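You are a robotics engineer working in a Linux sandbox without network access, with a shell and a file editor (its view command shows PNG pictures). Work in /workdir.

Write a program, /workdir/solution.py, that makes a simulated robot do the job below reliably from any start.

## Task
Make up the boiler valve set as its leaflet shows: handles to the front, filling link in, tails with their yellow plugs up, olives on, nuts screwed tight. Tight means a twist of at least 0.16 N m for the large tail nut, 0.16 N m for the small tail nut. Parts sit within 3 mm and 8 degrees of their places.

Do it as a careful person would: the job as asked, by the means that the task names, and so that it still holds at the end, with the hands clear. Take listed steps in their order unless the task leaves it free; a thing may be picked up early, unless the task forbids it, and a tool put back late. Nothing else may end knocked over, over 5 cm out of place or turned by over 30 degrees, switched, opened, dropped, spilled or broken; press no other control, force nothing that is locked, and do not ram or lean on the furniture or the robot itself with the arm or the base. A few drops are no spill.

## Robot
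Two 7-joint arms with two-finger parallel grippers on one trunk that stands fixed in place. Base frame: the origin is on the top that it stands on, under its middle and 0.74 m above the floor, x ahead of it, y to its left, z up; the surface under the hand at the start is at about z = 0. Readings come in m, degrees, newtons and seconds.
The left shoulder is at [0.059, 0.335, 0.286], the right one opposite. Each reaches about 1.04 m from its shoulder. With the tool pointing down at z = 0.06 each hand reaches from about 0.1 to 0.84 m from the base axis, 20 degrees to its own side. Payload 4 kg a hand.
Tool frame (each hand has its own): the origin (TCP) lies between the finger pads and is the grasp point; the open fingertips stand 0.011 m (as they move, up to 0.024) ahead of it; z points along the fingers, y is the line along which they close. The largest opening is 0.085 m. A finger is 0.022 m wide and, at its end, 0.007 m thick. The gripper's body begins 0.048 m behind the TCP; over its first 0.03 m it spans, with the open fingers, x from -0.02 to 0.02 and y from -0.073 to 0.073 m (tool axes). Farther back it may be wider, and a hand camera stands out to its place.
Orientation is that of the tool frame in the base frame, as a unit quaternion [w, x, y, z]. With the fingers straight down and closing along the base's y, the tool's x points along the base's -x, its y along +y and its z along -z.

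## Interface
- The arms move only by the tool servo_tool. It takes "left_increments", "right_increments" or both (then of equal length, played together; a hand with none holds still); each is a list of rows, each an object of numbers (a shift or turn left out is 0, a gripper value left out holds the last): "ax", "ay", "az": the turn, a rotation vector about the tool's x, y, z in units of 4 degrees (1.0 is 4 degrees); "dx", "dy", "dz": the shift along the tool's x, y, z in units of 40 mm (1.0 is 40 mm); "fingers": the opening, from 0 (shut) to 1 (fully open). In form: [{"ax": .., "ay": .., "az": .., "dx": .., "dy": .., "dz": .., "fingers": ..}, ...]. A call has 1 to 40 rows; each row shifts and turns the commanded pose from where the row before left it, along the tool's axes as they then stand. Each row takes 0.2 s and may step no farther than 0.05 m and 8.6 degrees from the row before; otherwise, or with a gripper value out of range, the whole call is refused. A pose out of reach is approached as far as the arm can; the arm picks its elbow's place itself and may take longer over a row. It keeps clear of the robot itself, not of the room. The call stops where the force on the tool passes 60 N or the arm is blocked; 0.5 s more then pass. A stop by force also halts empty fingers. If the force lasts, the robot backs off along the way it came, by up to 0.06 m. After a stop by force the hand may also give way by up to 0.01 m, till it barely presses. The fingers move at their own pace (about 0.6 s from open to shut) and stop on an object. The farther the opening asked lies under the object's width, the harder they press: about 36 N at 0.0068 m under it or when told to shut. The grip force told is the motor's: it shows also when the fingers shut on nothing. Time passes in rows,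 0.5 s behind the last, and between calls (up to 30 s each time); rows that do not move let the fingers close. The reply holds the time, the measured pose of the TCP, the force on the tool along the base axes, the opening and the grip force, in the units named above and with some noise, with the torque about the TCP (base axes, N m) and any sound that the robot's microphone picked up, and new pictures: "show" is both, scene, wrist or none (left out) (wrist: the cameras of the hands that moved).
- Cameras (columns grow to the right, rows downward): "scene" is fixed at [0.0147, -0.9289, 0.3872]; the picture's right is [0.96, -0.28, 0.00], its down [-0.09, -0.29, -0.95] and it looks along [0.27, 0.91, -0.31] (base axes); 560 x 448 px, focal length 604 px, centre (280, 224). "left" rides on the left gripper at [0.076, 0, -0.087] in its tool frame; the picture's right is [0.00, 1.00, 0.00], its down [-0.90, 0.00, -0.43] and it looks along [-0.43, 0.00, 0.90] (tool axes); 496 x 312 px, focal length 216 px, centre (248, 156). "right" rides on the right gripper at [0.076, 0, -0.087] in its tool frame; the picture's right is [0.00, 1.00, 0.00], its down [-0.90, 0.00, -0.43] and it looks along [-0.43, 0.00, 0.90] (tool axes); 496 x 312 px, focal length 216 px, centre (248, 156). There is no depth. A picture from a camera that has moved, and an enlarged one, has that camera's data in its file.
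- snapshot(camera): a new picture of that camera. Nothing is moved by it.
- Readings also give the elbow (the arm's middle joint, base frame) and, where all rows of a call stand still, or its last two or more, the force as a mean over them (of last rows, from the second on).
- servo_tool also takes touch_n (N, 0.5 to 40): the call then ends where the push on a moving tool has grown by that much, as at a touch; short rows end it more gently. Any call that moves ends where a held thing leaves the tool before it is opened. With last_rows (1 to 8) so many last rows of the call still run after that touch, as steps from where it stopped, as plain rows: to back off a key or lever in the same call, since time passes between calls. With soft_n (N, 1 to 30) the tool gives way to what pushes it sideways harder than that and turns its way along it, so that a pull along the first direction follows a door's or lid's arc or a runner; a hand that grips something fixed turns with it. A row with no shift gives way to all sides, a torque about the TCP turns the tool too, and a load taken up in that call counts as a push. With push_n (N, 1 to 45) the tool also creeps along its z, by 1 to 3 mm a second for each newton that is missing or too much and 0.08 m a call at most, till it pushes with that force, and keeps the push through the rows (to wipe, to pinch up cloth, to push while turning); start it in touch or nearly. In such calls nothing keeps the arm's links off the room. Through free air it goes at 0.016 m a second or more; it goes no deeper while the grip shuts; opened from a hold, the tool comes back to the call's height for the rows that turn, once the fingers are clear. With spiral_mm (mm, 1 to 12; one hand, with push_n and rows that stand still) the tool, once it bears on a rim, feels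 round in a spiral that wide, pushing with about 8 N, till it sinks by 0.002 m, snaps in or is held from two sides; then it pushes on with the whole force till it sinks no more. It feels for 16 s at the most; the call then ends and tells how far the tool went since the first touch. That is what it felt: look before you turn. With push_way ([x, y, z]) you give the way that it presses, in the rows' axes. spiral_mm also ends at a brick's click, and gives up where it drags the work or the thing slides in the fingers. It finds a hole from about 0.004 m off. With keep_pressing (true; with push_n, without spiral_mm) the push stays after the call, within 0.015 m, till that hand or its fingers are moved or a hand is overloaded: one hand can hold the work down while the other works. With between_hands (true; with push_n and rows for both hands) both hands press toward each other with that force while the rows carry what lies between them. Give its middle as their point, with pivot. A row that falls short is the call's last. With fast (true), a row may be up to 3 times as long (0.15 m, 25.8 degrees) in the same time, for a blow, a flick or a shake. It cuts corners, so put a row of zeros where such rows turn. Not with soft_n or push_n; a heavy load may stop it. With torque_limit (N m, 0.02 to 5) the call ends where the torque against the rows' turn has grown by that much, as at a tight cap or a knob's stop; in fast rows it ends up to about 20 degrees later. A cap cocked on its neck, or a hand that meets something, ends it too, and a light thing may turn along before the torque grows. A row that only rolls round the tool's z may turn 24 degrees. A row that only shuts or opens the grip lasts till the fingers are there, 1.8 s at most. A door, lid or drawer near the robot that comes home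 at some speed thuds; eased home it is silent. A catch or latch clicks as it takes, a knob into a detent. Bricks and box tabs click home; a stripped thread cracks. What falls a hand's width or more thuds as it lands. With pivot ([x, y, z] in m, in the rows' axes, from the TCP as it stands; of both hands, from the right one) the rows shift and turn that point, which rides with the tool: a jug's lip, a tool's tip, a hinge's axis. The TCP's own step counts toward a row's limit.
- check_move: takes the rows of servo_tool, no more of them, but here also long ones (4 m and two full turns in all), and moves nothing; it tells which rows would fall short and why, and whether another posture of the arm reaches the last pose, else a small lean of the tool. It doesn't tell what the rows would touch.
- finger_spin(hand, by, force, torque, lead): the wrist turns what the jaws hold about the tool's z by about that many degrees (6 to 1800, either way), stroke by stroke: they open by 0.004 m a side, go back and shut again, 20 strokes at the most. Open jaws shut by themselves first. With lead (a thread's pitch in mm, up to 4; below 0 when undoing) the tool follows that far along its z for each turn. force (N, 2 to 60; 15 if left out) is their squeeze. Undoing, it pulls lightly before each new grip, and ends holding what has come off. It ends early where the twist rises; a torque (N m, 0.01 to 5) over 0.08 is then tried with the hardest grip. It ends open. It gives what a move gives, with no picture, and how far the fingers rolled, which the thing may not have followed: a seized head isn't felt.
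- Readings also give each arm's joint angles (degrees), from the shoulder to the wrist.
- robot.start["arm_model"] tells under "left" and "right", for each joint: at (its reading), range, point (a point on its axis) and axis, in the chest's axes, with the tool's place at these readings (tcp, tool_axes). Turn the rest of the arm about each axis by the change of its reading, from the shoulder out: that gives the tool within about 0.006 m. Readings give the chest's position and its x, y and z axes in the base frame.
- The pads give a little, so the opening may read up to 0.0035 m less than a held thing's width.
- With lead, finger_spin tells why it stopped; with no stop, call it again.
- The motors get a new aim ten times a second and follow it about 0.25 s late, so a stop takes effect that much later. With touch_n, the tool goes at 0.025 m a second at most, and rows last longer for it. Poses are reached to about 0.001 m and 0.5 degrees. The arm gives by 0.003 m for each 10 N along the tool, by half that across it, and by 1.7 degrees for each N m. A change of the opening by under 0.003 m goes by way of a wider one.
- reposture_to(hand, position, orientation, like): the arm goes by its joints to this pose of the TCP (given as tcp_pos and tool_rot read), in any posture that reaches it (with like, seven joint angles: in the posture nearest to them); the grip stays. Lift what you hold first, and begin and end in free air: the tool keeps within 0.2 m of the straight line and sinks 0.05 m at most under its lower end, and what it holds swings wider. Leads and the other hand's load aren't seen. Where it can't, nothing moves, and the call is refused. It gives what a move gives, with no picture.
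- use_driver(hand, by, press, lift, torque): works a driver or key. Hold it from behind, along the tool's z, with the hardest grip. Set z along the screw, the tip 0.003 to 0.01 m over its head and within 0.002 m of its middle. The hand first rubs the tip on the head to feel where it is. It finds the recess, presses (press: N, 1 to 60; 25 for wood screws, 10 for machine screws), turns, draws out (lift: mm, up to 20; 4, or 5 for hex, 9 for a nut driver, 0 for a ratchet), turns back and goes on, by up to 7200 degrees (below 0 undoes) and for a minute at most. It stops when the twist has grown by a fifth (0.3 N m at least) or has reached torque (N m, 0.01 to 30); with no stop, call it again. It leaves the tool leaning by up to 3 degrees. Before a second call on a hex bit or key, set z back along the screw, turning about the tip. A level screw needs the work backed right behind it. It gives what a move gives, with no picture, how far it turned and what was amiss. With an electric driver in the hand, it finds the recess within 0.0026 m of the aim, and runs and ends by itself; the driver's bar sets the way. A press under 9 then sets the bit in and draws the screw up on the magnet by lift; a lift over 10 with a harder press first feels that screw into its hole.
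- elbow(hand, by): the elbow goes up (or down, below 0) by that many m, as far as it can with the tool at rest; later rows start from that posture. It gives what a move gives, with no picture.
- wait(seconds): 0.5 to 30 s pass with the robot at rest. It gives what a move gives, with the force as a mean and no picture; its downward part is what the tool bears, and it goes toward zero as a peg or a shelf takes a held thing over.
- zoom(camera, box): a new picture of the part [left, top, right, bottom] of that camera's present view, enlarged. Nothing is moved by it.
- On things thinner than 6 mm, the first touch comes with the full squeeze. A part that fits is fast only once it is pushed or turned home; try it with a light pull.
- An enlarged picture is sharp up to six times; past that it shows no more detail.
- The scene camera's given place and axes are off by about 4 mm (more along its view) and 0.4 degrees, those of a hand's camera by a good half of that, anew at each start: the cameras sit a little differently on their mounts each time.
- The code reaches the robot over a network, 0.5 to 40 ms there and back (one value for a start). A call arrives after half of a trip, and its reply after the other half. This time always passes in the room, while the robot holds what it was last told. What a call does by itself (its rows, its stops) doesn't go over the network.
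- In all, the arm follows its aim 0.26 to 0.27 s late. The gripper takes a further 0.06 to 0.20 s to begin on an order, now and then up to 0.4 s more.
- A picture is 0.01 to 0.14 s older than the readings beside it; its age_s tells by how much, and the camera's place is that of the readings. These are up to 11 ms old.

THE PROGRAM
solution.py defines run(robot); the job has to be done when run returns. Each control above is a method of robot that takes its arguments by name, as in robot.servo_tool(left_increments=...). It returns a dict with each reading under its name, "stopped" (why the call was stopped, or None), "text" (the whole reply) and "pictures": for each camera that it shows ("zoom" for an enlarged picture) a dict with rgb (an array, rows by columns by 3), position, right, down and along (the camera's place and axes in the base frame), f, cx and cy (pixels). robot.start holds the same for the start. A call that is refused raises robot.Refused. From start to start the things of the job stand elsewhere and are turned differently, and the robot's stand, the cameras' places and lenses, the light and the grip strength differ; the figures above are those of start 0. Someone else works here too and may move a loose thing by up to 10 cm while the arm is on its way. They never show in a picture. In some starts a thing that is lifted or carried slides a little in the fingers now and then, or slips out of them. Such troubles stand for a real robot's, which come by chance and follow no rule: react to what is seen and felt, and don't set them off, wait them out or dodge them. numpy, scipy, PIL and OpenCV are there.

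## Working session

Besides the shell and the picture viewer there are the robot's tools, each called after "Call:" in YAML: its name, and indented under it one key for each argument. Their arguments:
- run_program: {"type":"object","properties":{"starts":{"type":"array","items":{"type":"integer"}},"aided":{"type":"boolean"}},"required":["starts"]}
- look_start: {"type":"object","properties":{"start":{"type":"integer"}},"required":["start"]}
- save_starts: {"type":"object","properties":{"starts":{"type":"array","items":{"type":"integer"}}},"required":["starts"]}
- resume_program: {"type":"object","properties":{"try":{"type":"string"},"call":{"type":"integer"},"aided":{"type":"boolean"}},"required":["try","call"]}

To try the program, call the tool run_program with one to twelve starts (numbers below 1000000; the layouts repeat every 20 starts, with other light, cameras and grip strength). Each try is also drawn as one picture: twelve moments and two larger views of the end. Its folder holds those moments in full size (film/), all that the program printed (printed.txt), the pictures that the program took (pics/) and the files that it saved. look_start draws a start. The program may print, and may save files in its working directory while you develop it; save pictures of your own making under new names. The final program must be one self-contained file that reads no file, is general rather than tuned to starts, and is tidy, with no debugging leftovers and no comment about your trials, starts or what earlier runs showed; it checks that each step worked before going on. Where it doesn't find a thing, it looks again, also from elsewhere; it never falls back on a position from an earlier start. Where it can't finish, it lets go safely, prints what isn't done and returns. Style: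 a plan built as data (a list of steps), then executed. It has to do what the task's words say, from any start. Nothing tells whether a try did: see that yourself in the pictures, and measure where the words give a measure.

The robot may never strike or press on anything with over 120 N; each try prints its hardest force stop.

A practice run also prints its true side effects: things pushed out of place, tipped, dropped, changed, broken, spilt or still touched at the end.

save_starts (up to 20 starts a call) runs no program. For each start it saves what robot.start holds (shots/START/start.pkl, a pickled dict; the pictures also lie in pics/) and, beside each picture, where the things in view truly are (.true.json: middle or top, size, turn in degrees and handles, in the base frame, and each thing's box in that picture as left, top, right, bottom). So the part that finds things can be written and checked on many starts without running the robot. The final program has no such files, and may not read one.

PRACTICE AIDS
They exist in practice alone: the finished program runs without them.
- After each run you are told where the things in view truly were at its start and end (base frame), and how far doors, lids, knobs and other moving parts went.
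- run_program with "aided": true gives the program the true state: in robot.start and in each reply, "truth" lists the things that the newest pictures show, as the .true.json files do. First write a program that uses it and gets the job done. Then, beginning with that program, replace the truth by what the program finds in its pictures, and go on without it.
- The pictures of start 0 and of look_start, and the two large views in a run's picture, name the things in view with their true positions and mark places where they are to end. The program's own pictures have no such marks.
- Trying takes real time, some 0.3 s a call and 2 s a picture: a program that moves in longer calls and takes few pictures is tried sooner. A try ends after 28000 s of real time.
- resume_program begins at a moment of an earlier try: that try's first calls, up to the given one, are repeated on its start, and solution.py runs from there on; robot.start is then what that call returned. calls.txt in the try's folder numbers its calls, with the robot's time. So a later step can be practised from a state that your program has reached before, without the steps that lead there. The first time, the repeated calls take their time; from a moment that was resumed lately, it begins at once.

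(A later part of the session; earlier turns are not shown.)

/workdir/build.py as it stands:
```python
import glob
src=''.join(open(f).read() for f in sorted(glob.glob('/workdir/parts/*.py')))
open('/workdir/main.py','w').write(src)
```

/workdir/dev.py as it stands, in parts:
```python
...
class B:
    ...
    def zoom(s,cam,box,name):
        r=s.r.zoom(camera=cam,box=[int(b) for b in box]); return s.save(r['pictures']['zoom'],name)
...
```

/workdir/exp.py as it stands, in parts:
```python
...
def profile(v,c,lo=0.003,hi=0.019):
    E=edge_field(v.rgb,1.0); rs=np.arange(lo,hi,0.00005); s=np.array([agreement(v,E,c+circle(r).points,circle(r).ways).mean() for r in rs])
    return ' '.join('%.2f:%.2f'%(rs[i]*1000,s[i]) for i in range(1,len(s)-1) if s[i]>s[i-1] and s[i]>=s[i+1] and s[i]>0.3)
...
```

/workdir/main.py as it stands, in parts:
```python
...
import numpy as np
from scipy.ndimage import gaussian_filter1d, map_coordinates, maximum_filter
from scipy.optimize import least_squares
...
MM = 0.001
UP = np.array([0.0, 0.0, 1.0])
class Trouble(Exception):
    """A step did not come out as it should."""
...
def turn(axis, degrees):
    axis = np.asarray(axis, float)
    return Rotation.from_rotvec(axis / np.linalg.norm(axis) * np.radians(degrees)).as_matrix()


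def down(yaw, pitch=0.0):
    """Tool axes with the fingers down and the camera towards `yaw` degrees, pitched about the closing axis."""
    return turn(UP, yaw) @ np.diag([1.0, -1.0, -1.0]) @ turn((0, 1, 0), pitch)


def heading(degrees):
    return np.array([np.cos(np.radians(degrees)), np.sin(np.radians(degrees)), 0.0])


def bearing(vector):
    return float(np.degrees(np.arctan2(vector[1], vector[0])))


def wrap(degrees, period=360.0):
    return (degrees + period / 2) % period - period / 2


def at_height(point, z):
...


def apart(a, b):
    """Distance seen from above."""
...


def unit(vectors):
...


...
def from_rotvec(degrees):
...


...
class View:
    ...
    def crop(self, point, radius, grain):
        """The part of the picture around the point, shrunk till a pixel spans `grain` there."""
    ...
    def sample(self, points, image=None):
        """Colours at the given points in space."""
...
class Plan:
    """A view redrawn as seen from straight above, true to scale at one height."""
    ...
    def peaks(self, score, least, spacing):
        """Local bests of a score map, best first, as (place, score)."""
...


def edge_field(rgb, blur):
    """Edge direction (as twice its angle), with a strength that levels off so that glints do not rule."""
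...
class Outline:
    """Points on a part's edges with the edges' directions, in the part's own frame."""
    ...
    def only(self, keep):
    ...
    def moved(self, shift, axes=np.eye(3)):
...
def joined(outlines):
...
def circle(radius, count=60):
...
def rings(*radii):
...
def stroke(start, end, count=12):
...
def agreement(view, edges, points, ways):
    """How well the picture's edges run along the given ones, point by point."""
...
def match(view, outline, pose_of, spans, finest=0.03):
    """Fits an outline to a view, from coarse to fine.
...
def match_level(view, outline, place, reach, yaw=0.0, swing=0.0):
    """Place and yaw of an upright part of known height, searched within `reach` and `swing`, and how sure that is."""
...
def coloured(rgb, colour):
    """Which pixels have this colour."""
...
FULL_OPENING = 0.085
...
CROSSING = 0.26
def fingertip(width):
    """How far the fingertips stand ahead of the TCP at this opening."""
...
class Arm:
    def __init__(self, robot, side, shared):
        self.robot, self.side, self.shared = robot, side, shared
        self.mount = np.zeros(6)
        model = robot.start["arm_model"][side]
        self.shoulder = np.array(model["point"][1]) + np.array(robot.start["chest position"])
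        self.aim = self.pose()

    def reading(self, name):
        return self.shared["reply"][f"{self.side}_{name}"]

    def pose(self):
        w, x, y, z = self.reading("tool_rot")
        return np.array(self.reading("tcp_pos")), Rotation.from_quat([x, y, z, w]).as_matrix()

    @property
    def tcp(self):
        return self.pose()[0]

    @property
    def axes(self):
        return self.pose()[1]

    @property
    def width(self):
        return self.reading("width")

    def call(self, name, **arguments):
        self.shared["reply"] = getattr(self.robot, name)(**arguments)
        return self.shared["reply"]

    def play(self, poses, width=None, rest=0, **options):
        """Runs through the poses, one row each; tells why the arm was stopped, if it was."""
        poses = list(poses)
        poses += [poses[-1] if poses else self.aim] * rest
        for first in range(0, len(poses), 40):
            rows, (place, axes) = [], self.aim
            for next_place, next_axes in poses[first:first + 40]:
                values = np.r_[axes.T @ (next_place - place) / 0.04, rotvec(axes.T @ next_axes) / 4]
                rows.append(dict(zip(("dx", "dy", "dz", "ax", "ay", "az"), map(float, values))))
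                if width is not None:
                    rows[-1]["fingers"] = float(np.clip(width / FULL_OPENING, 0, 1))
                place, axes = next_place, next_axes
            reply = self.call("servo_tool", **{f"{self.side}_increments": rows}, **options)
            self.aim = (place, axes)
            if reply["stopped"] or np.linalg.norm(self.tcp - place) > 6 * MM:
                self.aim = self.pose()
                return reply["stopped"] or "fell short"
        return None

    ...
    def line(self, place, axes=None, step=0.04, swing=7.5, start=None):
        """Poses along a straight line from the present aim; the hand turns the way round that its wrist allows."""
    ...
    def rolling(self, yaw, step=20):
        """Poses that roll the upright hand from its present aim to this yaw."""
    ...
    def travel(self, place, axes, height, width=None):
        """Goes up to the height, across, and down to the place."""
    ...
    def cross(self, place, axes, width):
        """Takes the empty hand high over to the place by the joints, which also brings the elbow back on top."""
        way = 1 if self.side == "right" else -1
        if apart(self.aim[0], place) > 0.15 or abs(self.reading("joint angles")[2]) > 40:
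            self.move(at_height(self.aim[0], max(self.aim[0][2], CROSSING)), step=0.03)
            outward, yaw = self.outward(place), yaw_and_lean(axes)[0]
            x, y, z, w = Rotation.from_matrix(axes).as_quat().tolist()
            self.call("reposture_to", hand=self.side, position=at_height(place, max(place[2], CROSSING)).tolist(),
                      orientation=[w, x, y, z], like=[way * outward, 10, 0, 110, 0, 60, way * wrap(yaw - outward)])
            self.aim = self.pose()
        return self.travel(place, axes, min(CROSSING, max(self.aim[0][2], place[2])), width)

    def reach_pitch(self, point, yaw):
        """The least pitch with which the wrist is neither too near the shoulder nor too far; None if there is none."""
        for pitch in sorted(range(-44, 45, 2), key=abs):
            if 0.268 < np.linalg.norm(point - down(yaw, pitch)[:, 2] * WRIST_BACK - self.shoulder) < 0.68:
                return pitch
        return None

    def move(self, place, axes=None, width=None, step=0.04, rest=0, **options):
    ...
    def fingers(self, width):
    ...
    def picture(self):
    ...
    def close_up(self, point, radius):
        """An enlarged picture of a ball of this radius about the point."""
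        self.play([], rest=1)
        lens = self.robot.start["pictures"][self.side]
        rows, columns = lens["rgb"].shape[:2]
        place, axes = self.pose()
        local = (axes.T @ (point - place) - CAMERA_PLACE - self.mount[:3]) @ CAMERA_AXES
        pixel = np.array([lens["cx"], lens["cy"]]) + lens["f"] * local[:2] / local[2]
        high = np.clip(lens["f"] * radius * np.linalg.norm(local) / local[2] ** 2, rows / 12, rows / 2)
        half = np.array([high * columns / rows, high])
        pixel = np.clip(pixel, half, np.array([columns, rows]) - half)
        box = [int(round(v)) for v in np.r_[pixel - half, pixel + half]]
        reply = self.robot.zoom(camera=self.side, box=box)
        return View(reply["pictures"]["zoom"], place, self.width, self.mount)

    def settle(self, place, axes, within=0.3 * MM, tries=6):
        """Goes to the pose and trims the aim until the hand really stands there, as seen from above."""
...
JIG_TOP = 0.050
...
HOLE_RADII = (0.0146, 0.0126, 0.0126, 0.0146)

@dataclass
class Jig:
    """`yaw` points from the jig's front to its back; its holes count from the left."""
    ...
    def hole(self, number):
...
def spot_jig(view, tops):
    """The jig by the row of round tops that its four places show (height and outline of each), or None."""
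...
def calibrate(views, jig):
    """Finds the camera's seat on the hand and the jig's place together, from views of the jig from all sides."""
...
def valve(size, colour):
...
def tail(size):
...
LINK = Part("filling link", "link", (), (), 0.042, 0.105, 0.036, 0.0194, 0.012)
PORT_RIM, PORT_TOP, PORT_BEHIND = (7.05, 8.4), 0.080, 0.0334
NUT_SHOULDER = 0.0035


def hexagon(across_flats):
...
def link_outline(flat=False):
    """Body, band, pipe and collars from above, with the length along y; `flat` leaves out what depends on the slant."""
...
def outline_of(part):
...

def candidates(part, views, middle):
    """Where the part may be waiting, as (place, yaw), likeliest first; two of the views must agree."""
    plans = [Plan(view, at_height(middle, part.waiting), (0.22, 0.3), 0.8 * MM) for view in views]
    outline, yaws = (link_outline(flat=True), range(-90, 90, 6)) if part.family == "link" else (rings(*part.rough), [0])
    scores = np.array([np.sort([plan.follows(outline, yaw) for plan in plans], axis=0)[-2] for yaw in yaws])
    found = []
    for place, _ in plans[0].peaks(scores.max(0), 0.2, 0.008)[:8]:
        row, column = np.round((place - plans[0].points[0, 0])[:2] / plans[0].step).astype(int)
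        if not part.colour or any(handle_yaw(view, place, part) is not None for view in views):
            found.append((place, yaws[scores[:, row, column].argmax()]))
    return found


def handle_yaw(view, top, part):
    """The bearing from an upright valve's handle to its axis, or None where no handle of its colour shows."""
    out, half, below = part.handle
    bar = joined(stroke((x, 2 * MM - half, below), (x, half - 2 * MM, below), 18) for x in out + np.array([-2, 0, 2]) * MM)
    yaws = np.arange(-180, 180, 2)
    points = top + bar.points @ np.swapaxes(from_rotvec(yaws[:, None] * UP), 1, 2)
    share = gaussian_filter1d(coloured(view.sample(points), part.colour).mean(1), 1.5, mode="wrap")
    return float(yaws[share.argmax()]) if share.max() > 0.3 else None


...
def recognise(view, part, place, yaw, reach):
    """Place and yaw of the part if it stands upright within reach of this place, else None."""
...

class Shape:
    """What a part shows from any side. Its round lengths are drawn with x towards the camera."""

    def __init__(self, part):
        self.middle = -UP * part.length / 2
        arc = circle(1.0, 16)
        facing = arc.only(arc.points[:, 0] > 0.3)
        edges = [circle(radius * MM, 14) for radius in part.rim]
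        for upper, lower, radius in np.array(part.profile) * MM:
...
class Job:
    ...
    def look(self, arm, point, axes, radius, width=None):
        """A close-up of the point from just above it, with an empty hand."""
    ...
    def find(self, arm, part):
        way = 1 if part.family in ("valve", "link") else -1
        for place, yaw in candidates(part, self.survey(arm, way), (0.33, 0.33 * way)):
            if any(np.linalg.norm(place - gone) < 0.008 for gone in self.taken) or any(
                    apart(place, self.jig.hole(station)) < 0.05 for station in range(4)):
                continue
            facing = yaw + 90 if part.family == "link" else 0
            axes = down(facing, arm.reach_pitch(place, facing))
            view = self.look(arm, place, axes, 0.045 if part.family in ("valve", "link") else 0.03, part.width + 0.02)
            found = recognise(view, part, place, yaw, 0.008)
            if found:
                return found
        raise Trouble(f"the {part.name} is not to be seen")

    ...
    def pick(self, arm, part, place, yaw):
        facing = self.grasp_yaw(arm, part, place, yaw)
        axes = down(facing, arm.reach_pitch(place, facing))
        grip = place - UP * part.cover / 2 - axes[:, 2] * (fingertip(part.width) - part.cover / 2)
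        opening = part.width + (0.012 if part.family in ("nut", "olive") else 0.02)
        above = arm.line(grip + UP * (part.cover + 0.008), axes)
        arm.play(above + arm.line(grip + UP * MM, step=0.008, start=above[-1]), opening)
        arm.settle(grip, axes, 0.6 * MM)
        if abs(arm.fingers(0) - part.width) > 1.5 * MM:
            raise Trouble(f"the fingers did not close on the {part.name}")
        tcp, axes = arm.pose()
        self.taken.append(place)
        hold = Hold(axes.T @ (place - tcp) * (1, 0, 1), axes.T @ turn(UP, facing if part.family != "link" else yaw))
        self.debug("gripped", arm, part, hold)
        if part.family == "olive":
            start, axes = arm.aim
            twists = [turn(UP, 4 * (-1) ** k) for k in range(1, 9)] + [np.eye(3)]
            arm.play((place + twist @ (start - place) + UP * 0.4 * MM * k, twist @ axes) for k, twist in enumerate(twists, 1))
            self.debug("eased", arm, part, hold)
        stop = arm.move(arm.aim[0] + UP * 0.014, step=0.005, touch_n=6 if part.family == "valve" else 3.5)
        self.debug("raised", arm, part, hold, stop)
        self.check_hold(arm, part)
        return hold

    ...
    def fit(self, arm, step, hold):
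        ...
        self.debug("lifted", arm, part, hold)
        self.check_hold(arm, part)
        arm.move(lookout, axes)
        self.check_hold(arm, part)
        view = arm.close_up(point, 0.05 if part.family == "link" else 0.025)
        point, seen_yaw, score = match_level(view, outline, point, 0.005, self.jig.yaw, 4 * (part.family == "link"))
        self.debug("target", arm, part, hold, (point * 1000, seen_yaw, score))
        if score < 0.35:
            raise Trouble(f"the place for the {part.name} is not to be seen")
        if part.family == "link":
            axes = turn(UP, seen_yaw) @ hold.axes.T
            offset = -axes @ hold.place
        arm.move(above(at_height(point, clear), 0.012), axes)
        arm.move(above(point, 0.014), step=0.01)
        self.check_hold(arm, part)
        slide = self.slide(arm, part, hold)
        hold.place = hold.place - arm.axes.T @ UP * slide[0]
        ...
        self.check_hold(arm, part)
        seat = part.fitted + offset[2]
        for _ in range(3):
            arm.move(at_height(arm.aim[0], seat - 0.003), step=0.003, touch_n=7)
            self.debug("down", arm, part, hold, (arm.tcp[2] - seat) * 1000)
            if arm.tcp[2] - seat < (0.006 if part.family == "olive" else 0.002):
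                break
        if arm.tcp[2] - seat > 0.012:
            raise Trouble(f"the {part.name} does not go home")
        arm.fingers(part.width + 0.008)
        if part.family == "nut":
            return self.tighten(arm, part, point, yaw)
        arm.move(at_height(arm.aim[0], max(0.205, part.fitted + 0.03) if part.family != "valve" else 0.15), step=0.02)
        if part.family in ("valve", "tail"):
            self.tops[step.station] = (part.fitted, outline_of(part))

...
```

```bash
cd /workdir; cp -r parts tmp/parts_027; cat > parts/55_strays.py <<'E'


# ---------------------------------------------------------------- parts that have fallen

@dataclass
class Sighting:
    """A part's top and axes, however it lies, and how well the pictures bear that out."""
    top: np.ndarray
    axes: np.ndarray
    score: float

    @property
    def tilt(self):
        return float(np.degrees(np.arccos(np.clip(self.axes[2, 2], -1, 1))))


class Shape:
    """What a part shows from any side. Its round lengths are drawn with x towards the camera."""

    def __init__(self, part):
        self.middle, self.radius = -UP * part.length / 2, part.profile[-1][2] * MM
        arc = circle(1.0, 16)
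        facing = arc.only(arc.points[:, 0] > 0.3)
        edges = [circle(radius * MM, 14) for radius in part.rim]
        for upper, lower, radius in np.array(part.profile) * MM:
            count = 2 + int((lower - upper) / 0.003)
            edges += [stroke((0, y, -upper - MM), (0, y, MM - lower), count) for y in (-radius, radius)]
        edges += [Outline(facing.points * radius - UP * depth, facing.ways) for depth, radius in np.array(part.steps) * MM]
        self.edges = joined(edges)
        self.on_top, self.on_flank = self.edges.points[:, 2] == 0, np.abs(self.edges.ways[:, 2]) > 0.5
        self.band = self.handle = None
        if part.band:
            colour, depth, radius = part.band
            self.band = colour, facing.points * radius * MM - UP * depth * MM
        if part.handle:
            out, half, below = part.handle
            corners = product((-MM, MM), np.linspace(3 * MM - half, half - 3 * MM, 4), (-2.5 * MM, -8.5 * MM))
            self.handle = part.colour, np.array(list(corners)) + (out, 0, below)

    def likeness(self, views, point, blur):
        """A function that scores many poses near the point at once, forgiving errors of about `blur`."""
        fields = []
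        for view in views:
            view = view.crop(point, 0.1, blur)
            masks = [mark and cv2.GaussianBlur(coloured(view.rgb, mark[0]).astype(np.float32), (0, 0), 1.0)
                     for mark in (self.band, self.handle)]
            fields.append((view, edge_field(view.rgb, 1.0), *masks))

        def score(tops, axes):
            axis, total = axes[:, :, 2], 0
            for view, edges, band, handle in fields:
                sight = unit(view.eye - tops - axes @ self.middle)
                side = unit(np.cross(axis, sight))
                frame = np.stack([np.cross(side, axis), side, axis], axis=1)
                broadside, _, end_on = (frame @ sight[..., None]).swapaxes(0, 1)
                weights = np.where(self.on_top, np.clip(0.4 + 2 * end_on, 0.1, 1), np.where(self.on_flank, broadside, 1))
                follows = agreement(view, edges, tops[:, None] + self.edges.points @ frame, self.edges.ways @ frame)
                total = total + (follows * weights).sum(1) / weights.sum(1)
                if self.band:
                    total += 0.15 * view.sample(tops[:, None] + self.band[1] @ frame, band).mean(1)
                if self.handle:
                    spots = self.handle[1] @ axes.swapaxes(1, 2)
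                    ahead, beside = np.moveaxis(spots @ frame[:, :2].swapaxes(1, 2), 2, 0)
                    hidden = (ahead < 0) & (np.abs(beside) < 0.013)
                    total += 0.25 * np.maximum(view.sample(tops[:, None] + spots, handle), 0.6 * hidden).mean(1)
            return total / len(views) + 30 * np.minimum(0, self.lowest(tops, axis) + 0.003)
        return score

    def lowest(self, top, axis):
        """The height of the lowest point of the round lengths."""
        ends = np.minimum(top[..., 2], top[..., 2] + 2 * self.middle[2] * axis[..., 2])
        return ends - self.radius * np.hypot(axis[..., 0], axis[..., 1])

    def guesses(self, anchor, colour, count):
        """Random poses that put a mark of this colour (or else the part's middle) at the anchor."""
        dice = np.random.default_rng(0)
        axes = Rotation.random(count, dice).as_matrix()
        marks = [self.band[1].mean(0) * (0, 0, 1)] if self.band and self.band[0] == colour else []
        if self.handle and self.handle[0] == colour:
            marks += [self.handle[1].mean(0) + (0, y, 0) for y in (-0.016, 0, 0, 0.016)]
        marks = dice.choice(marks or [self.middle], count)
        tops = anchor + dice.normal(size=(count, 3)) * 2 * MM - (axes @ marks[..., None])[..., 0]
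        keep = self.lowest(tops, axes[:, :, 2]) > -0.008
        return tops[keep], axes[keep]

    def refine(self, views, tops, axes, levels):
        """Improves guessed poses by ever smaller random changes; a level is a blur in mm and how many poses to follow."""
        dice, lever, brood = np.random.default_rng(0), max(-self.middle[2], 0.012), 60
        for blur, count in levels:
            score = self.likeness(views, (tops + axes @ self.middle).mean(0), blur * MM)
            best = np.argsort(-score(tops, axes))[:count]
            tops, axes = tops[best], axes[best]
            for size in np.array([1.5, 1.2, 1.0, 0.7, 0.5, 0.3]) * blur * MM:
                steps = dice.normal(size=(len(tops), brood, 6)) * size * dice.uniform(0.2, 1, (len(tops), brood, 1))
                steps[..., 3:] *= np.array([1, 1, 2]) / lever
                steps[:, :12] = np.radians(30) * np.arange(12)[:, None] * (0, 0, 0, 0, 0, 1)
                middles = ((tops + axes @ self.middle)[:, None] + steps[..., :3]).reshape(-1, 3)
                axes = np.repeat(axes, brood, axis=0) @ Rotation.from_rotvec(steps[..., 3:].reshape(-1, 3)).as_matrix()
                tops = middles - axes @ self.middle
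                scores = score(tops, axes).reshape(-1, brood)
                best = scores.argmax(1) + np.arange(len(scores)) * brood
                tops, axes, scores = tops[best], axes[best], scores.max(1)
        return Sighting(tops[scores.argmax()], axes[scores.argmax()], float(scores.max()))


def blobs(views, colour):
    """The places of small patches of this colour that two of the views agree on."""
    rays = []
    for view in views:
        _, _, stats, middles = cv2.connectedComponentsWithStats(coloured(view.rgb, colour).astype(np.uint8))
        pixel = view.eye[2] / view.f
        fitting = (stats[:, 4] * pixel ** 2 > (3 * MM) ** 2) & (stats[:, 2:4].max(1) * pixel < 0.08)
        rays.append([(view.eye, ray) for ray in unit(view.rays(middles[fitting] + 0.5))])
    found = []
    for first, second in combinations(rays, 2):
        for (eye, ray), (other_eye, other_ray) in product(first, second):
            reach = np.linalg.lstsq(np.c_[ray, -other_ray], other_eye - eye, rcond=None)[0]
            a, b = eye + reach[0] * ray, other_eye + reach[1] * other_ray
            if np.linalg.norm(a - b) < 0.005 and 0 < a[2] < 0.125:
                found.append((np.linalg.norm(a - b), (a + b) / 2))
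    places = []
    for _, place in sorted(found, key=lambda each: each[0]):
        if all(np.linalg.norm(place - other) > 0.008 for other in places):
            places.append(place)
    return places


def sightings(part, views, middle, wanted):
    """Every pose in which the part shows in these views, the best first; `wanted` tells which places count."""
    if part.family in ("olive", "nut"):
        rims = [found for height in {part.waiting, *(support + part.length for support in SUPPORTS)}
                for found in candidates(part, views, at_height(middle, height), 0.14) if wanted(found.top)]
        rims.sort(key=lambda found: -found.score)
        if part.family == "nut":
            return [found for found in rims if found.score > 0.35][:4]
        anchors = [(found.top - UP * part.length / 2, "") for found in rims[:10]]
    else:
        anchors = [(place, colour) for colour in {part.band[0], part.colour} - {""}
                   for place in blobs(views, colour) if wanted(place)]
    shape = Shape(part)
    levels = ((1.8, 60), (1.3, 12), (0.9, 4), (0.6, 2)) if part.band else ((1.2, 40), (0.8, 10), (0.5, 3))
    anchors.sort(key=lambda anchor: -shape.refine(views, *shape.guesses(*anchor, 3000), [(levels[0][0], 6)]).score)
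    found = [shape.refine(views, *shape.guesses(*anchor, 12000), levels) for anchor in anchors[:10]]
    distinct = []
    for each in sorted(found, key=lambda each: -each.score):
        if each.axes[2, 2] < 0 and not part.band:
            each = Sighting(each.top + 2 * each.axes @ shape.middle, each.axes * (1, -1, -1), each.score)
        middles = [other.top + other.axes @ shape.middle for other in distinct + [each]]
        if each.score > 0.5 and all(np.linalg.norm(middles[-1] - other) > part.length / 4 + 0.008 for other in middles[:-1]):
            distinct.append(each)
    return distinct


def clear_spot(view, wish):
    """A patch of bare table near the wished place."""
    plan = Plan(view, at_height(wish, 0.0), (0.16, 0.2), 2 * MM)
    red, green, blue = np.moveaxis(cv2.GaussianBlur(plan.rgb, (0, 0), 1.0), -1, 0)
    bare = plan.seen & (green > 1.03 * red) & (green > 0.97 * blue) & (np.linalg.norm(plan.edges, axis=-1) < 0.3)
    room = distance_transform_edt(np.pad(bare, 1))[1:-1, 1:-1] * plan.step
    worth = np.minimum(room, 0.075) - 0.2 * np.linalg.norm((plan.points - wish)[..., :2], axis=-1)
    if room.flat[worth.argmax()] < 0.035:
        raise Trouble("there is no bare table to set a part down on")
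    return plan.points.reshape(-1, 3)[worth.argmax()]
E
python3 - <<'E'
p='/workdir/parts/10_core.py'; s=open(p).read()
s=s.replace("from scipy.ndimage import gaussian_filter1d, map_coordinates, maximum_filter","from scipy.ndimage import distance_transform_edt, gaussian_filter1d, maximum_filter")
open(p,'w').write(s)

p='/workdir/parts/55_strays.py'; s=open(p).read()
a=s.index('@dataclass\nclass Sighting'); b=s.index('class Shape:')
sight=s[a:b]; s=s[:a]+s[b:]; open(p,'w').write(s)

p='/workdir/parts/50_parts.py'; s=open(p).read()
a=s.index('def candidates('); b=s.index('def handle_yaw(')
s=s[:a]+sight.replace('''    @property
    def tilt''','''    @property
    def yaw(self):
        return bearing(self.axes[:, 0])

    @property
    def tilt''')+'''def candidates(part, views, middle, half):
    """Where the part may be standing with its top at the middle's height, likeliest first; two views must agree."""
    plans = [Plan(view, middle, half, 0.8 * MM) for view in views]
    outline, yaws = (link_outline(flat=True), range(-90, 90, 6)) if part.family == "link" else (rings(*part.rough), [0])
    scores = np.array([np.sort([plan.follows(outline, yaw) for plan in plans], axis=0)[-2] for yaw in yaws])
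    found = []
    for place, score in plans[0].peaks(scores.max(0), 0.2, 0.008)[:8]:
        row, column = np.round((place - plans[0].points[0, 0])[:2] / plans[0].step).astype(int)
        if not part.colour or any(handle_yaw(view, place, part) is not None for view in views):
            found.append(Sighting(place, turn(UP, yaws[scores[:, row, column].argmax()]), score))
    return found


'''+s[b:]
s=s.replace("NUT_SHOULDER = 0.0035\n","NUT_SHOULDER = 0.0035\nSUPPORTS = (0.0, 0.008, 0.017)\n")
open(p,'w').write(s)

p='/workdir/parts/30_arm.py'; s=open(p).read()
s=s.replace('''        self.shared["reply"] = getattr(self.robot, name)(**arguments)
        return self.shared["reply"]
''','''        try:
            return getattr(self.robot, name)(**arguments)
        except self.robot.Refused as refusal:
            raise Trouble(f"the {self.side} arm refused a move: {refusal}") from refusal

    def act(self, name, **arguments):
        self.shared["reply"] = self.call(name, **arguments)
        return self.shared["reply"]
''')
s=s.replace('reply = self.call("servo_tool"','reply = self.act("servo_tool"').replace('self.call("reposture_to"','self.act("reposture_to"')
s=s.replace("reply = self.robot.zoom(camera=self.side, box=box)",'reply = self.call("zoom", camera=self.side, box=box)')
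s=s.replace('''        """Runs through the poses, one row each; tells why the arm was stopped, if it was."""''','''        """Runs through the poses, one row each. Tells whether a limit given in the options ended the move."""''')
s=s.replace('''                self.aim = self.pose()
                return reply["stopped"] or "fell short"
        return None
''','''                self.aim = self.pose()
                if reply["stopped"] and {"touch_n", "torque_limit"} & set(options):
                    return reply["stopped"]
                raise Trouble(f"the {self.side} arm did not get through: {reply['stopped'] or 'out of reach'}")
        return None
''')
s=s.replace('''        self.shoulder =''','''        self.way = 1 if side == "left" else -1
        self.shoulder =''')
s=s.replace('''        way = 1 if self.side == "right" else -1
''','').replace("like=[way * outward, 10, 0, 110, 0, 60, way * wrap(yaw - outward)]","like=[-self.way * outward, 10, 0, 110, 0, 60, -self.way * wrap(yaw - outward)]")
s=s.replace('''"""The least pitch with which the wrist is neither too near the shoulder nor too far; None if there is none."""''','''"""The least pitch with which the wrist is neither too near the shoulder nor too far."""''').replace('''                return pitch
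        return None
''','''                return pitch
        raise Trouble(f"a place is out of the {self.side} arm's reach")
''')
open(p,'w').write(s)
E
cat > parts/60_job.py <<'E'


# ---------------------------------------------------------------- the job

@dataclass(frozen=True)
class Step:
    part: Part
    station: int

    def __str__(self):
        return f"{self.part.name} at place {self.station + 1}"


VALVES = (valve("large", "red"), valve("small", "red"), valve("small", "blue"), valve("large", "blue"))
SIZES = ("large", "small", "small", "large")
PLAN = ([Step(part, station) for station, part in enumerate(VALVES)] + [Step(LINK, 2)]
        + [Step(make(size), station) for make in (tail, olive, nut) for station, size in enumerate(SIZES)])

ATTEMPTS = 7
PALM = 0.0481
RUN_DOWN, NUT_TIGHT_TOP = 1380, 0.1132
TORQUES = (0.25, 0.25, 0.22, 0.22, 0.2, 0.2)
LOOK_POINT = np.array([0.03, 0.0, 0.062])
LOOKOUTS = ((0.34, 0.24), (0.26, 0.33), (0.34, 0.42))
CALIBRATION_POSES = ((180, 0.13, -0.02), (90, 0.17, -0.01), (0, 0.13, -0.02), (0, 0.2, 0.04), (-80, 0.17, -0.01))
NUDGES = np.array([(0, 0, 0), (-1.5, 0, 0), (1.5, 0, 0), (0, 1.2, 0), (0, -1.2, 0), (-3, 0, 0), (3, 0, 0)]) * MM


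@dataclass
class Hold:
    """A held part with its top and axes in the tool's frame."""
    part: Part
    place: np.ndarray
    axes: np.ndarray


class Job:
    def __init__(self, robot):
        shared = {"reply": robot.start}
        self.left, self.right = Arm(robot, "left", shared), Arm(robot, "right", shared)
        self.jig = None
        self.tops = [(JIG_TOP, circle(radius - 0.3 * MM)) for radius in HOLE_RADII]
        self.hold = None
        self.surveys, self.benches = {}, {}
        self.taken, self.falls = [], []
        self.lost = self.on_bench = None

    def debug(self, *what):
        pass

    # getting about

    def park(self, arm):
        place = np.array([0.40, 0.55 * arm.way, 0.32])
        if apart(arm.tcp, place) > 0.01:
            arm.cross(place, down(0), FULL_OPENING / 2)

    def take_turn(self, arm):
        self.park(self.left if arm is self.right else self.right)

    def picture_from(self, arm, x, y):
        arm.cross(np.array([min(x, 0.5), y, 0.29]), down(0, 15), None if self.hold else FULL_OPENING)
        return arm.picture()

    def find_jig(self, arm):
        for x, y in ((0.3, 0.0), (0.36, 0.1), (0.36, -0.1), (0.24, 0.0)):
            self.jig = spot_jig(self.picture_from(arm, x, y), self.tops) or self.jig
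            if self.jig is not None:
                return
        raise Trouble("the jig is not to be seen")

    def get_ready(self):
        """Finds the jig, and how each hand's camera sits, from views of the jig's holes."""
        for arm in (self.right, self.left):
            self.take_turn(arm)
            if self.jig is None:
                self.find_jig(arm)
            views = []
            for yaw, height, offset in CALIBRATION_POSES:
                yaw *= -arm.way
                go = arm.move if views else arm.cross
                go(at_height(self.jig.middle + heading(yaw) * offset, height), down(yaw), FULL_OPENING)
                views.append(arm.picture())
            arm.mount, self.jig = calibrate(views, self.jig)

    def bench(self, arm):
        """A bare patch of table behind the board on this arm's side."""
        if arm not in self.benches:
            wish = np.array([0.54, self.jig.middle[1] + 0.37 * arm.way, 0.0])
            self.benches[arm] = clear_spot(self.picture_from(arm, *wish[:2]), wish)
        return self.benches[arm]

    # finding

    def find(self, arm, part):
        """Place and yaw of an upright part of this kind, from a close look."""
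        for seen in self.likely(arm, part):
            facing = seen.yaw + 90 if part.family == "link" else 0
            axes = down(facing, arm.reach_pitch(seen.top, facing))
            arm.cross(seen.top - axes @ LOOK_POINT, axes, part.width + 0.02)
            view = arm.close_up(seen.top, 0.045 if part.family in ("valve", "link") else 0.03)
            found = recognise(view, part, seen.top, seen.yaw, 0.008)
            self.debug("confirm", arm, part, None, (seen.top * 1000, found))
            if found:
                return found
        raise Trouble(f"the {part.name} is not to be seen")

    def likely(self, arm, part):
        """Places where such a part may stand, looking ever farther afield; a fallen one is stood up on the way."""
        way = 1 if part.family in ("valve", "link") else -1
        if self.lost is not None:
            point, self.lost = self.lost, None
            yield from self.strays(arm, part, point)
        for _ in range(2):
            if way not in self.surveys:
                self.surveys[way] = [self.picture_from(arm, x, y * way) for x, y in LOOKOUTS]
                self.taken = []
            for seen in candidates(part, self.surveys[way], np.array([0.33, 0.33 * way, part.waiting]), (0.22, 0.3)):
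                if self.is_loose(seen.top) and all(np.linalg.norm(seen.top - gone) > 0.008 for gone in self.taken):
                    yield from self.checked(arm, part, seen)
            del self.surveys[way]
        for y, x in product((0.3, 0.05, 0.5, -0.2), (0.32, 0.49, 0.15)):
            yield from self.strays(arm, part, np.array([x, self.jig.middle[1] + y * way, 0.03]))

    def is_loose(self, point):
        """Whether a thing here would not be one of those already fitted."""
        return point[2] < 0.04 or all(apart(point, self.jig.hole(station)) > 0.045
                                      for station, (height, _) in enumerate(self.tops) if height > JIG_TOP)

    def inspect(self, arm, point, radius):
        """Enlarged pictures of the point from three sides."""
        views = []
        for dx, dy in ((-0.03, 0.14), (-0.18, 0.0), (-0.03, -0.14)):
            place = np.array([np.clip(point[0] + dx, 0.16, 0.5), point[1] + dy, 0.29])
            place = arm.shoulder + (place - arm.shoulder) * min(1.0, 0.6 / apart(place, arm.shoulder))
            arm.cross(place, down(0, 15 if point[0] > place[0] else 0), FULL_OPENING)
            views.append(arm.close_up(point, radius))
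        return views

    def checked(self, arm, part, seen):
        """The part as seen, unless it has been knocked askew by a fall near it."""
        if part.profile and any(apart(seen.top, fall) < 0.13 for fall in self.falls):
            views = self.inspect(arm, seen.top - UP * part.length / 2, 0.02 + part.length / 2)
            exact = Shape(part).refine(views, seen.top[None], seen.axes[None], [(1.5, 1), (1, 1), (0.6, 1), (0.4, 1)])
            self.debug("checked", arm, part, None, (exact.top * 1000, exact.tilt, exact.score))
            if exact.score > 0.5 and exact.tilt > (4 if part.band else 10):
                yield from self.rescued(arm, part, exact)
                return
        yield seen

    def strays(self, arm, part, point):
        """Parts of this kind near the point, fallen ones first."""
        if part.family == "link":
            return
        found = sightings(part, self.inspect(arm, at_height(point, 0.03), 0.125), point, self.is_loose)
        self.debug("strays", arm, part, None, (point * 1000, [(s.top * 1000, round(s.tilt), round(s.score, 2)) for s in found]))
        for seen in sorted(found, key=lambda seen: seen.tilt < 20):
            heights = [part.waiting, *(support + part.length for support in SUPPORTS)]
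            height = min(heights, key=lambda height: abs(height - seen.top[2]))
            if seen.tilt >= 20:
                views = self.inspect(arm, seen.top - seen.axes[:, 2] * part.length / 2, 0.02 + part.length / 2)
                seen = Shape(part).refine(views, seen.top[None], seen.axes[None], [(1.5, 1), (1, 1), (0.6, 1), (0.4, 1)])
                self.debug("fallen", arm, part, None, (seen.top * 1000, seen.tilt, seen.score))
                if seen.score > 0.5:
                    yield from self.rescued(arm, part, seen)
            elif height == part.waiting:
                yield from self.checked(arm, part, Sighting(at_height(seen.top, height), seen.axes, seen.score))
            else:
                yield Sighting(at_height(seen.top, height) if abs(height - seen.top[2]) < 0.004 else seen.top, seen.axes, 1)

    # handling

    def close_on(self, arm, part, grip, axes, opening, clearance):
        """Comes down on the part, feeling its way, and shuts the fingers."""
        arm.travel(grip + UP * clearance, axes, grip[2] + clearance, opening)
        if arm.move(grip + UP * MM, step=0.005, touch_n=6) and arm.tcp[2] - grip[2] > 0.006:
            raise Trouble(f"something is in the way of the {part.name}")
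        arm.settle(grip, axes, 0.6 * MM)
        if not -3.5 * MM < arm.fingers(0) - part.width < 1.5 * MM:
            raise Trouble(f"the fingers did not close on the {part.name}")

    def ease_up(self, arm, part, top):
        """Lifts the part off its board. An olive sits tight on its peg and is worked loose."""
        if part.family == "olive":
            start, axes = arm.aim
            twists = [turn(UP, 4 * (-1) ** k) for k in range(1, 9)] + [np.eye(3)]
            arm.play((top + twist @ (start - top) + UP * 0.4 * MM * k, twist @ axes) for k, twist in enumerate(twists, 1))
        arm.move(arm.aim[0] + UP * 0.014, step=0.005, touch_n=6 if part.family == "valve" else 3.5)
        self.check_hold(arm)

    def check_hold(self, arm):
        if not -4 * MM < arm.width - self.hold.part.width < 3.5 * MM:
            raise Trouble(f"the {self.hold.part.name} slipped out of the fingers")

    def pick(self, arm, part, place, yaw):
        outward = arm.outward(place)
        facing = {"valve": outward + np.clip(wrap(yaw - outward), -165, 165), "link": yaw + 90,
                  "nut": outward + wrap(yaw - outward, 60)}.get(part.family, 0)
        axes = down(facing, arm.reach_pitch(place, facing))
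        grip = place - UP * part.cover / 2 - axes[:, 2] * (fingertip(part.width) - part.cover / 2)
        grip[2] += max(0, MM + 0.011 * abs(axes[2, 0]) + axes[2, 2] * -fingertip(part.width) + place[2] - part.length - grip[2]
                       ) if abs(place[2] - part.waiting) > MM else 0
        self.close_on(arm, part, grip, axes, part.width + (0.02 if part.length > 0.03 else 0.012), part.cover + 0.006)
        tcp, axes = arm.pose()
        self.taken.append(place)
        self.hold = Hold(part, axes.T @ (place - tcp) * (1, 0, 1),
                         axes.T @ turn(UP, yaw if part.family in ("valve", "link") else facing))
        self.debug("gripped", arm, part, self.hold)
        self.ease_up(arm, part, place)
        if part.family == "olive":
            shift = self.measure_creep(arm, heading(facing), -3, 4)
            self.debug("shift", arm, part, self.hold, shift)

    def measure_creep(self, arm, way, least, most):
        """Sees how far the held part has crept along this way (within limits, in mm), and notes its new place."""
        tcp, axes = arm.pose()
        top = tcp + axes @ self.hold.place + way * (least + most) / 2 * MM
        view = arm.close_up(top, 0.045 if self.hold.part.family == "link" else 0.025)
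        best, score = match(view, outline_of(self.hold.part),
                            lambda rows: (top + rows * MM * way, (axes @ self.hold.axes)[None]), [(most - least) / 2])
        if score > 0.35:
            self.hold.place = axes.T @ (top + best[0] * MM * way - tcp)
        return best[0] + (least + most) / 2, score

    def rescued(self, arm, part, seen):
        """Takes a fallen part to the bench and stands it up there; one that lies flat is first laid ready for that."""
        bench, axis = self.bench(arm), seen.axes[:, 2]
        toward, outward = bearing(axis), arm.outward(seen.top)
        if apart(seen.top, bench) < 0.1 and abs(wrap(toward - 90 * arm.way)) < 55 and seen.tilt > 50 and part.band:
            yaw, pitch = toward + 180, min(seen.tilt / 2, 50)
        else:
            yaw = outward + wrap(toward - outward, 180)
            pitch = arm.reach_pitch(seen.top, yaw)
        axes = down(yaw, pitch)
        across, along = axis @ axes[:, 0], -axis @ axes[:, 2]
        beyond = 0.007 if part.band else 0.003
        depth = {"valve": 0.022, "tail": 0.036}.get(part.family, 0) - beyond * along - 0.011 * abs(across)
        tips = seen.top - axis * max(depth, 0.0035) + axes[:, 2] * beyond
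        tips[2] = max(tips[2], max(Shape(part).lowest(seen.top, axis), 0) + 0.011 * abs(axes[2, 0]) + 1.5 * MM)
        grip = tips - axes[:, 2] * fingertip(part.width)
        arm.cross(at_height(grip, 0.2), axes, part.width + 0.012)
        self.close_on(arm, part, grip, axes, None, 0.04)
        tcp, axes = arm.pose()
        self.hold = Hold(part, axes.T @ (seen.top - tcp) * (1, 0, 1), axes.T @ seen.axes)
        self.debug("rescue", arm, part, self.hold)
        self.ease_up(arm, part, seen.top)
        self.surveys = {}
        if self.set_down(arm):
            yield Sighting(at_height(bench, part.length), np.eye(3), 1)
        self.lost = bench
        raise Trouble(f"the {part.name} is not standing yet")

    def set_down(self, arm):
        """Stands the held part on the bench, or lays it there if the hand cannot lean that far. True if it stands."""
        part, axis = self.hold.part, self.hold.axes[:, 2]
        pitch = np.degrees(np.arctan2(axis[0], -axis[2]))
        stands = abs(pitch) < 58 or not part.band
        arm.move(at_height(arm.aim[0], max(arm.aim[0][2], CROSSING)), step=0.02)
        bench = self.bench(arm)
        if stands:
            axes = down(-90 * arm.way * np.sign(pitch) * (abs(pitch) > 10), np.clip(pitch, -58, 58))
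            rest = at_height(bench, part.length) - axes @ self.hold.place
        else:
            axes = down(90 * arm.way * np.sign(pitch), pitch - 90 * np.sign(pitch))
            rest = at_height(bench, part.width / 2) - axes @ (self.hold.place - axis * part.length / 2)
        arm.travel(rest + UP * (0.02 if stands else 0.05), axes, CROSSING)
        self.check_hold(arm)
        arm.move(rest - UP * 0.008, step=0.003, touch_n=3)
        self.debug("set down", arm, part, self.hold, (round(pitch), (arm.tcp - rest) * 1000))
        self.hold = None
        arm.play([], part.width + 0.004, rest=3)
        arm.fingers(part.width + 0.018)
        arm.move(arm.aim[0] - axes[:, 2] * 0.05, step=0.015)
        arm.move(at_height(arm.aim[0], 0.22), step=0.025)
        return stands

    def let_go(self, arm, part):
        """After trouble: sets a part that is still held down on the bench, and takes the hand up."""
        arm.aim, self.surveys = arm.pose(), {}
        arm.play([], rest=3)
        if self.hold and -2 * MM < arm.width - part.width < 3.5 * MM:
            if not arm.move(arm.aim[0] + UP * max(0.0, 0.225 - arm.aim[0][2]), step=0.005, touch_n=15):
                self.set_down(arm)
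                self.lost = self.bench(arm)
        if self.hold:
            self.hold, self.lost = None, arm.tcp
            self.falls.append(arm.tcp)
        if arm.tcp[2] < 0.215:
            arm.fingers(part.width + 0.01)
            arm.move(at_height(arm.aim[0], 0.22), step=0.02)

    # fitting

    def target(self, step):
        """The middle of the opening or the top that takes this step's part, and its outline."""
        if step.part.family == "link":
            middle = (self.jig.hole(2) + self.jig.hole(3)) / 2 + heading(self.jig.yaw) * PORT_BEHIND
            return at_height(middle, PORT_TOP), joined(rings(*PORT_RIM).moved((0, y, 0)) for y in (-0.033, 0.033))
        height, outline = self.tops[step.station]
        return at_height(self.jig.hole(step.station), height), outline

    def pose_over(self, point, gap, yaw):
        """The hand's pose that holds the part upright with its foot this far above the point."""
        axes = turn(UP, yaw) @ self.hold.axes.T
        return point + UP * (self.hold.part.length + gap) - axes @ self.hold.place, axes

    def sight_target(self, arm, step):
        """Brings the part near its place and looks at that closely. Gives the place and the yaw for the part."""
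        part = step.part
        clear = 0.14 if part.band else max(0.115, *(height for height, _ in self.tops)) + 0.012
        for again in (False, True):
            if again:
                self.find_jig(arm)
            point, outline = self.target(step)
            yaw = self.jig.yaw + 90 * (part.family == "nut")
            aside = -heading(self.jig.yaw + 90 * (part.family == "nut")) * 0.04
            place, axes = self.pose_over(at_height(point + aside, clear), 0, yaw)
            arm.move(at_height(arm.aim[0], max(place[2], arm.aim[0][2])), step=0.02)
            arm.move(place, axes)
            self.check_hold(arm)
            view = arm.close_up(point, 0.05 if part.family == "link" else 0.025)
            point, seen_yaw, score = match_level(view, outline, point, 0.006, self.jig.yaw, 4 * (part.family == "link"))
            self.debug("target", arm, part, self.hold, (point * 1000, seen_yaw, score))
            if score > 0.4:
                yaw = seen_yaw if part.family == "link" else yaw
                arm.move(*self.pose_over(at_height(point, clear), 0, yaw))
                return point, yaw
        raise Trouble(f"the place for the {part.name} is not to be seen")

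    def fit(self, arm, step):
        """Lowers the held part into its place; where it meets the rim, tries again a little to one side."""
        part = step.part
        point, yaw = self.sight_target(arm, step)
        depth = point[2] + part.length - part.fitted
        deepest = self.pose_over(point, -depth - 0.003, yaw)[0][2]
        arm.move(*self.pose_over(point, 0.014, yaw), step=0.01, touch_n=5 if False else None) if False else arm.move(*self.pose_over(point, 0.014, yaw), step=0.01)
        for nudge in NUDGES:
            self.check_hold(arm)
            slide = self.measure_creep(arm, -UP, -4, 12)
            hover, axes = self.pose_over(point + turn(UP, yaw) @ nudge, 0.005, yaw)
            arm.move(hover + UP * MM, step=0.004)
            arm.settle(hover, axes, 0.4 * MM)
            self.debug("hover", arm, part, self.hold, slide)
            for force in (5, 8, 12):
                arm.move(at_height(arm.aim[0], deepest), step=0.003, touch_n=force)
                self.check_hold(arm)
                sunk = hover[2] - 0.005 - arm.tcp[2]
                self.debug("down", arm, part, None, (depth - sunk) * 1000)
                if sunk < 0.004 or depth - sunk < (0.007 if part.family == "olive" else 0.002):
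                    break
            if depth - sunk < min(0.012, 0.6 * depth):
                self.hold = None
                arm.fingers(part.width + 0.008)
                return point, yaw
            arm.move(at_height(arm.aim[0], hover[2] + 0.006), step=0.005, touch_n=15)
        raise Trouble(f"the {part.name} does not go home")

    def is_seated(self, arm, step, point):
        """Whether a look from above shows the valve, link or tail standing home over this point."""
        part = step.part
        top = at_height(point, part.fitted)
        height = max(0.205 * (part.family != "valve"), part.fitted + 0.055)
        arm.move(at_height(arm.aim[0], max(arm.aim[0][2], height)), step=0.02)
        axes = down(self.jig.yaw + 90 * (part.family == "link"))
        arm.travel(at_height(top, height), axes, arm.aim[0][2], part.width + 0.02)
        found = recognise(arm.close_up(top, 0.045), part, top, self.jig.yaw, 0.008)
        self.debug("seated", arm, part, None, found and ((found[0] - top) * 1000, found[1] - self.jig.yaw))
        return bool(found) and apart(found[0], top) < (0.005 if part.family == "tail" else 0.002) and (
            abs(wrap(found[1] - self.jig.yaw)) < 7)

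    def is_on_tail(self, arm, step):
        """Whether the fingers feel the olive or the nut round the foot of the tail."""
        part = step.part
        point, outline = self.target(step)
        axes = down(self.jig.yaw, -20 * (part.family == "olive"))
        arm.cross(point + UP * 0.055, down(self.jig.yaw), part.width + 0.01)
        point, _, score = match_level(arm.close_up(point, 0.025), outline, point, 0.006)
        if score < 0.4:
            self.find_jig(arm)
            raise Trouble(f"the place for the {part.name} is not to be seen")
        grip = at_height(point, 0.1085 if part.family == "olive" else 0.111) - axes[:, 2] * fingertip(part.width)
        arm.move(at_height(grip, arm.aim[0][2]), axes)
        arm.move(grip, step=0.005, touch_n=5)
        width = arm.fingers(0)
        felt = width > part.width - (0.0015 if part.family == "olive" else 0.003)
        if felt and part.family == "nut":
            arm.play(arm.rolling(self.jig.yaw - 35, 5), rest=1, torque_limit=TORQUES[0])
        self.debug("felt", arm, part, None, (width, felt))
        arm.fingers(part.width + 0.008)
        arm.move(at_height(arm.aim[0], 0.205), step=0.02)
        return (point, arm.yaw) if felt else None

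    def tighten(self, arm, part, top, yaw):
        """Screws the nut down stroke by stroke, with the tail between the fingers, and then slowly up to the torque."""
        opening, turned, met, torques = part.width + 0.006, 0.0, False, list(TORQUES)
        while torques:
            slow = met or turned > RUN_DOWN - 30
            start = self.jig.yaw + 100 if slow else arm.outward(top) + 120
            start += wrap(yaw - start, 60)
            high = top - UP * (PALM - 0.028)
            arm.play(arm.line(high, down(yaw), step=0.015), opening)
            arm.play(arm.rolling(start) + arm.line(top - UP * (PALM - 0.005), start=(high, down(start)), step=0.012))
            arm.settle(top - UP * (PALM - 0.002), down(start), 0.6 * MM)
            arm.move(at_height(arm.aim[0], arm.aim[0][2] + top[2] - PALM - 1.5 * MM * slow - arm.tcp[2]))
            arm.fingers(0)
            end = start - (100 if slow else min(240, RUN_DOWN - turned))
            stop = arm.play(arm.rolling(end, 3 if slow else 20), rest=1, torque_limit=torques.pop(0) if slow else TORQUES[0])
            met, on_nut, yaw = "torque" in (stop or ""), arm.width > part.width - 0.003, arm.yaw
            turned += start - yaw
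            self.debug("stroke", arm, part, None, (round(turned), (stop or "")[:70]))
            arm.fingers(opening)
            if slow and met and on_nut:
                break
        else:
            raise Trouble(f"the {part.name} does not come tight")
        arm.move(at_height(top, 0.205), step=0.02)
        point = at_height(top, NUT_TIGHT_TOP)
        place, _, score = match_level(arm.close_up(point, 0.025), outline_of(part), point, 0.005)
        self.debug("tight", arm, part, None, ((place - point) * 1000, score))

    # the steps

    def attempt(self, arm, step, again):
        part = step.part
        on_tail = part.family in ("olive", "nut")
        self.take_turn(arm)
        placed = None
        if again:
            placed = self.is_on_tail(arm, step) if on_tail else self.is_seated(arm, step, self.target(step)[0])
        if placed:
            self.lost = None
        else:
            self.pick(arm, part, *self.find(arm, part))
            self.reached_jig = True
            placed = self.fit(arm, step)
            if not on_tail and not self.is_seated(arm, step, placed[0]):
                self.lost = placed[0]
                raise Trouble(f"the {part.name} is not seated")
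        if part.family == "nut":
            self.tighten(arm, part, *placed)
        elif part.family == "olive":
            arm.move(at_height(arm.aim[0], 0.205), step=0.02)
        elif part.family != "link":
            self.tops[step.station] = (part.fitted, outline_of(part))

    def carry_out(self, step):
        """Does the step, and again as long as it fails. True if it is done."""
        arm = self.left if step.part.family == "valve" else self.right
        at_jig = False
        for _ in range(ATTEMPTS):
            try:
                self.attempt(arm, step, at_jig)
                return True
            except Trouble as trouble:
                print(f"{step}: {trouble}")
                self.debug("trouble", arm, step.part, None, trouble)
                at_jig = apart(arm.tcp, self.jig.hole(step.station)) < 0.08
                self.recover(arm, step.part)
        return False

    def recover(self, arm, part):
        for _ in range(3):
            try:
                return self.let_go(arm, part)
            except Trouble as trouble:
                print(f"while letting go: {trouble}")


def run(robot):
    job = Job(robot)
    left_to_do = list(PLAN)
    try:
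        job.get_ready()
        while left_to_do and job.carry_out(left_to_do[0]):
            left_to_do.pop(0)
        job.park(job.left)
        job.park(job.right)
    except Trouble as trouble:
        print(trouble)
    print("Not done: " + ", ".join(map(str, left_to_do)) if left_to_do else "The valve set is made up.")
E
python3 - <<'E'
p='/workdir/parts/60_job.py'; s=open(p).read()
s=s.replace("arm.move(*self.pose_over(point, 0.014, yaw), step=0.01, touch_n=5 if False else None) if False else ","")
s=s.replace("            self.reached_jig = True\n","").replace("self.lost = self.on_bench = None","self.lost = None")
open(p,'w').write(s)
E
python3 build.py; python3 -c "import main"; wc -l main.py
```

```text
1296 main.py
```

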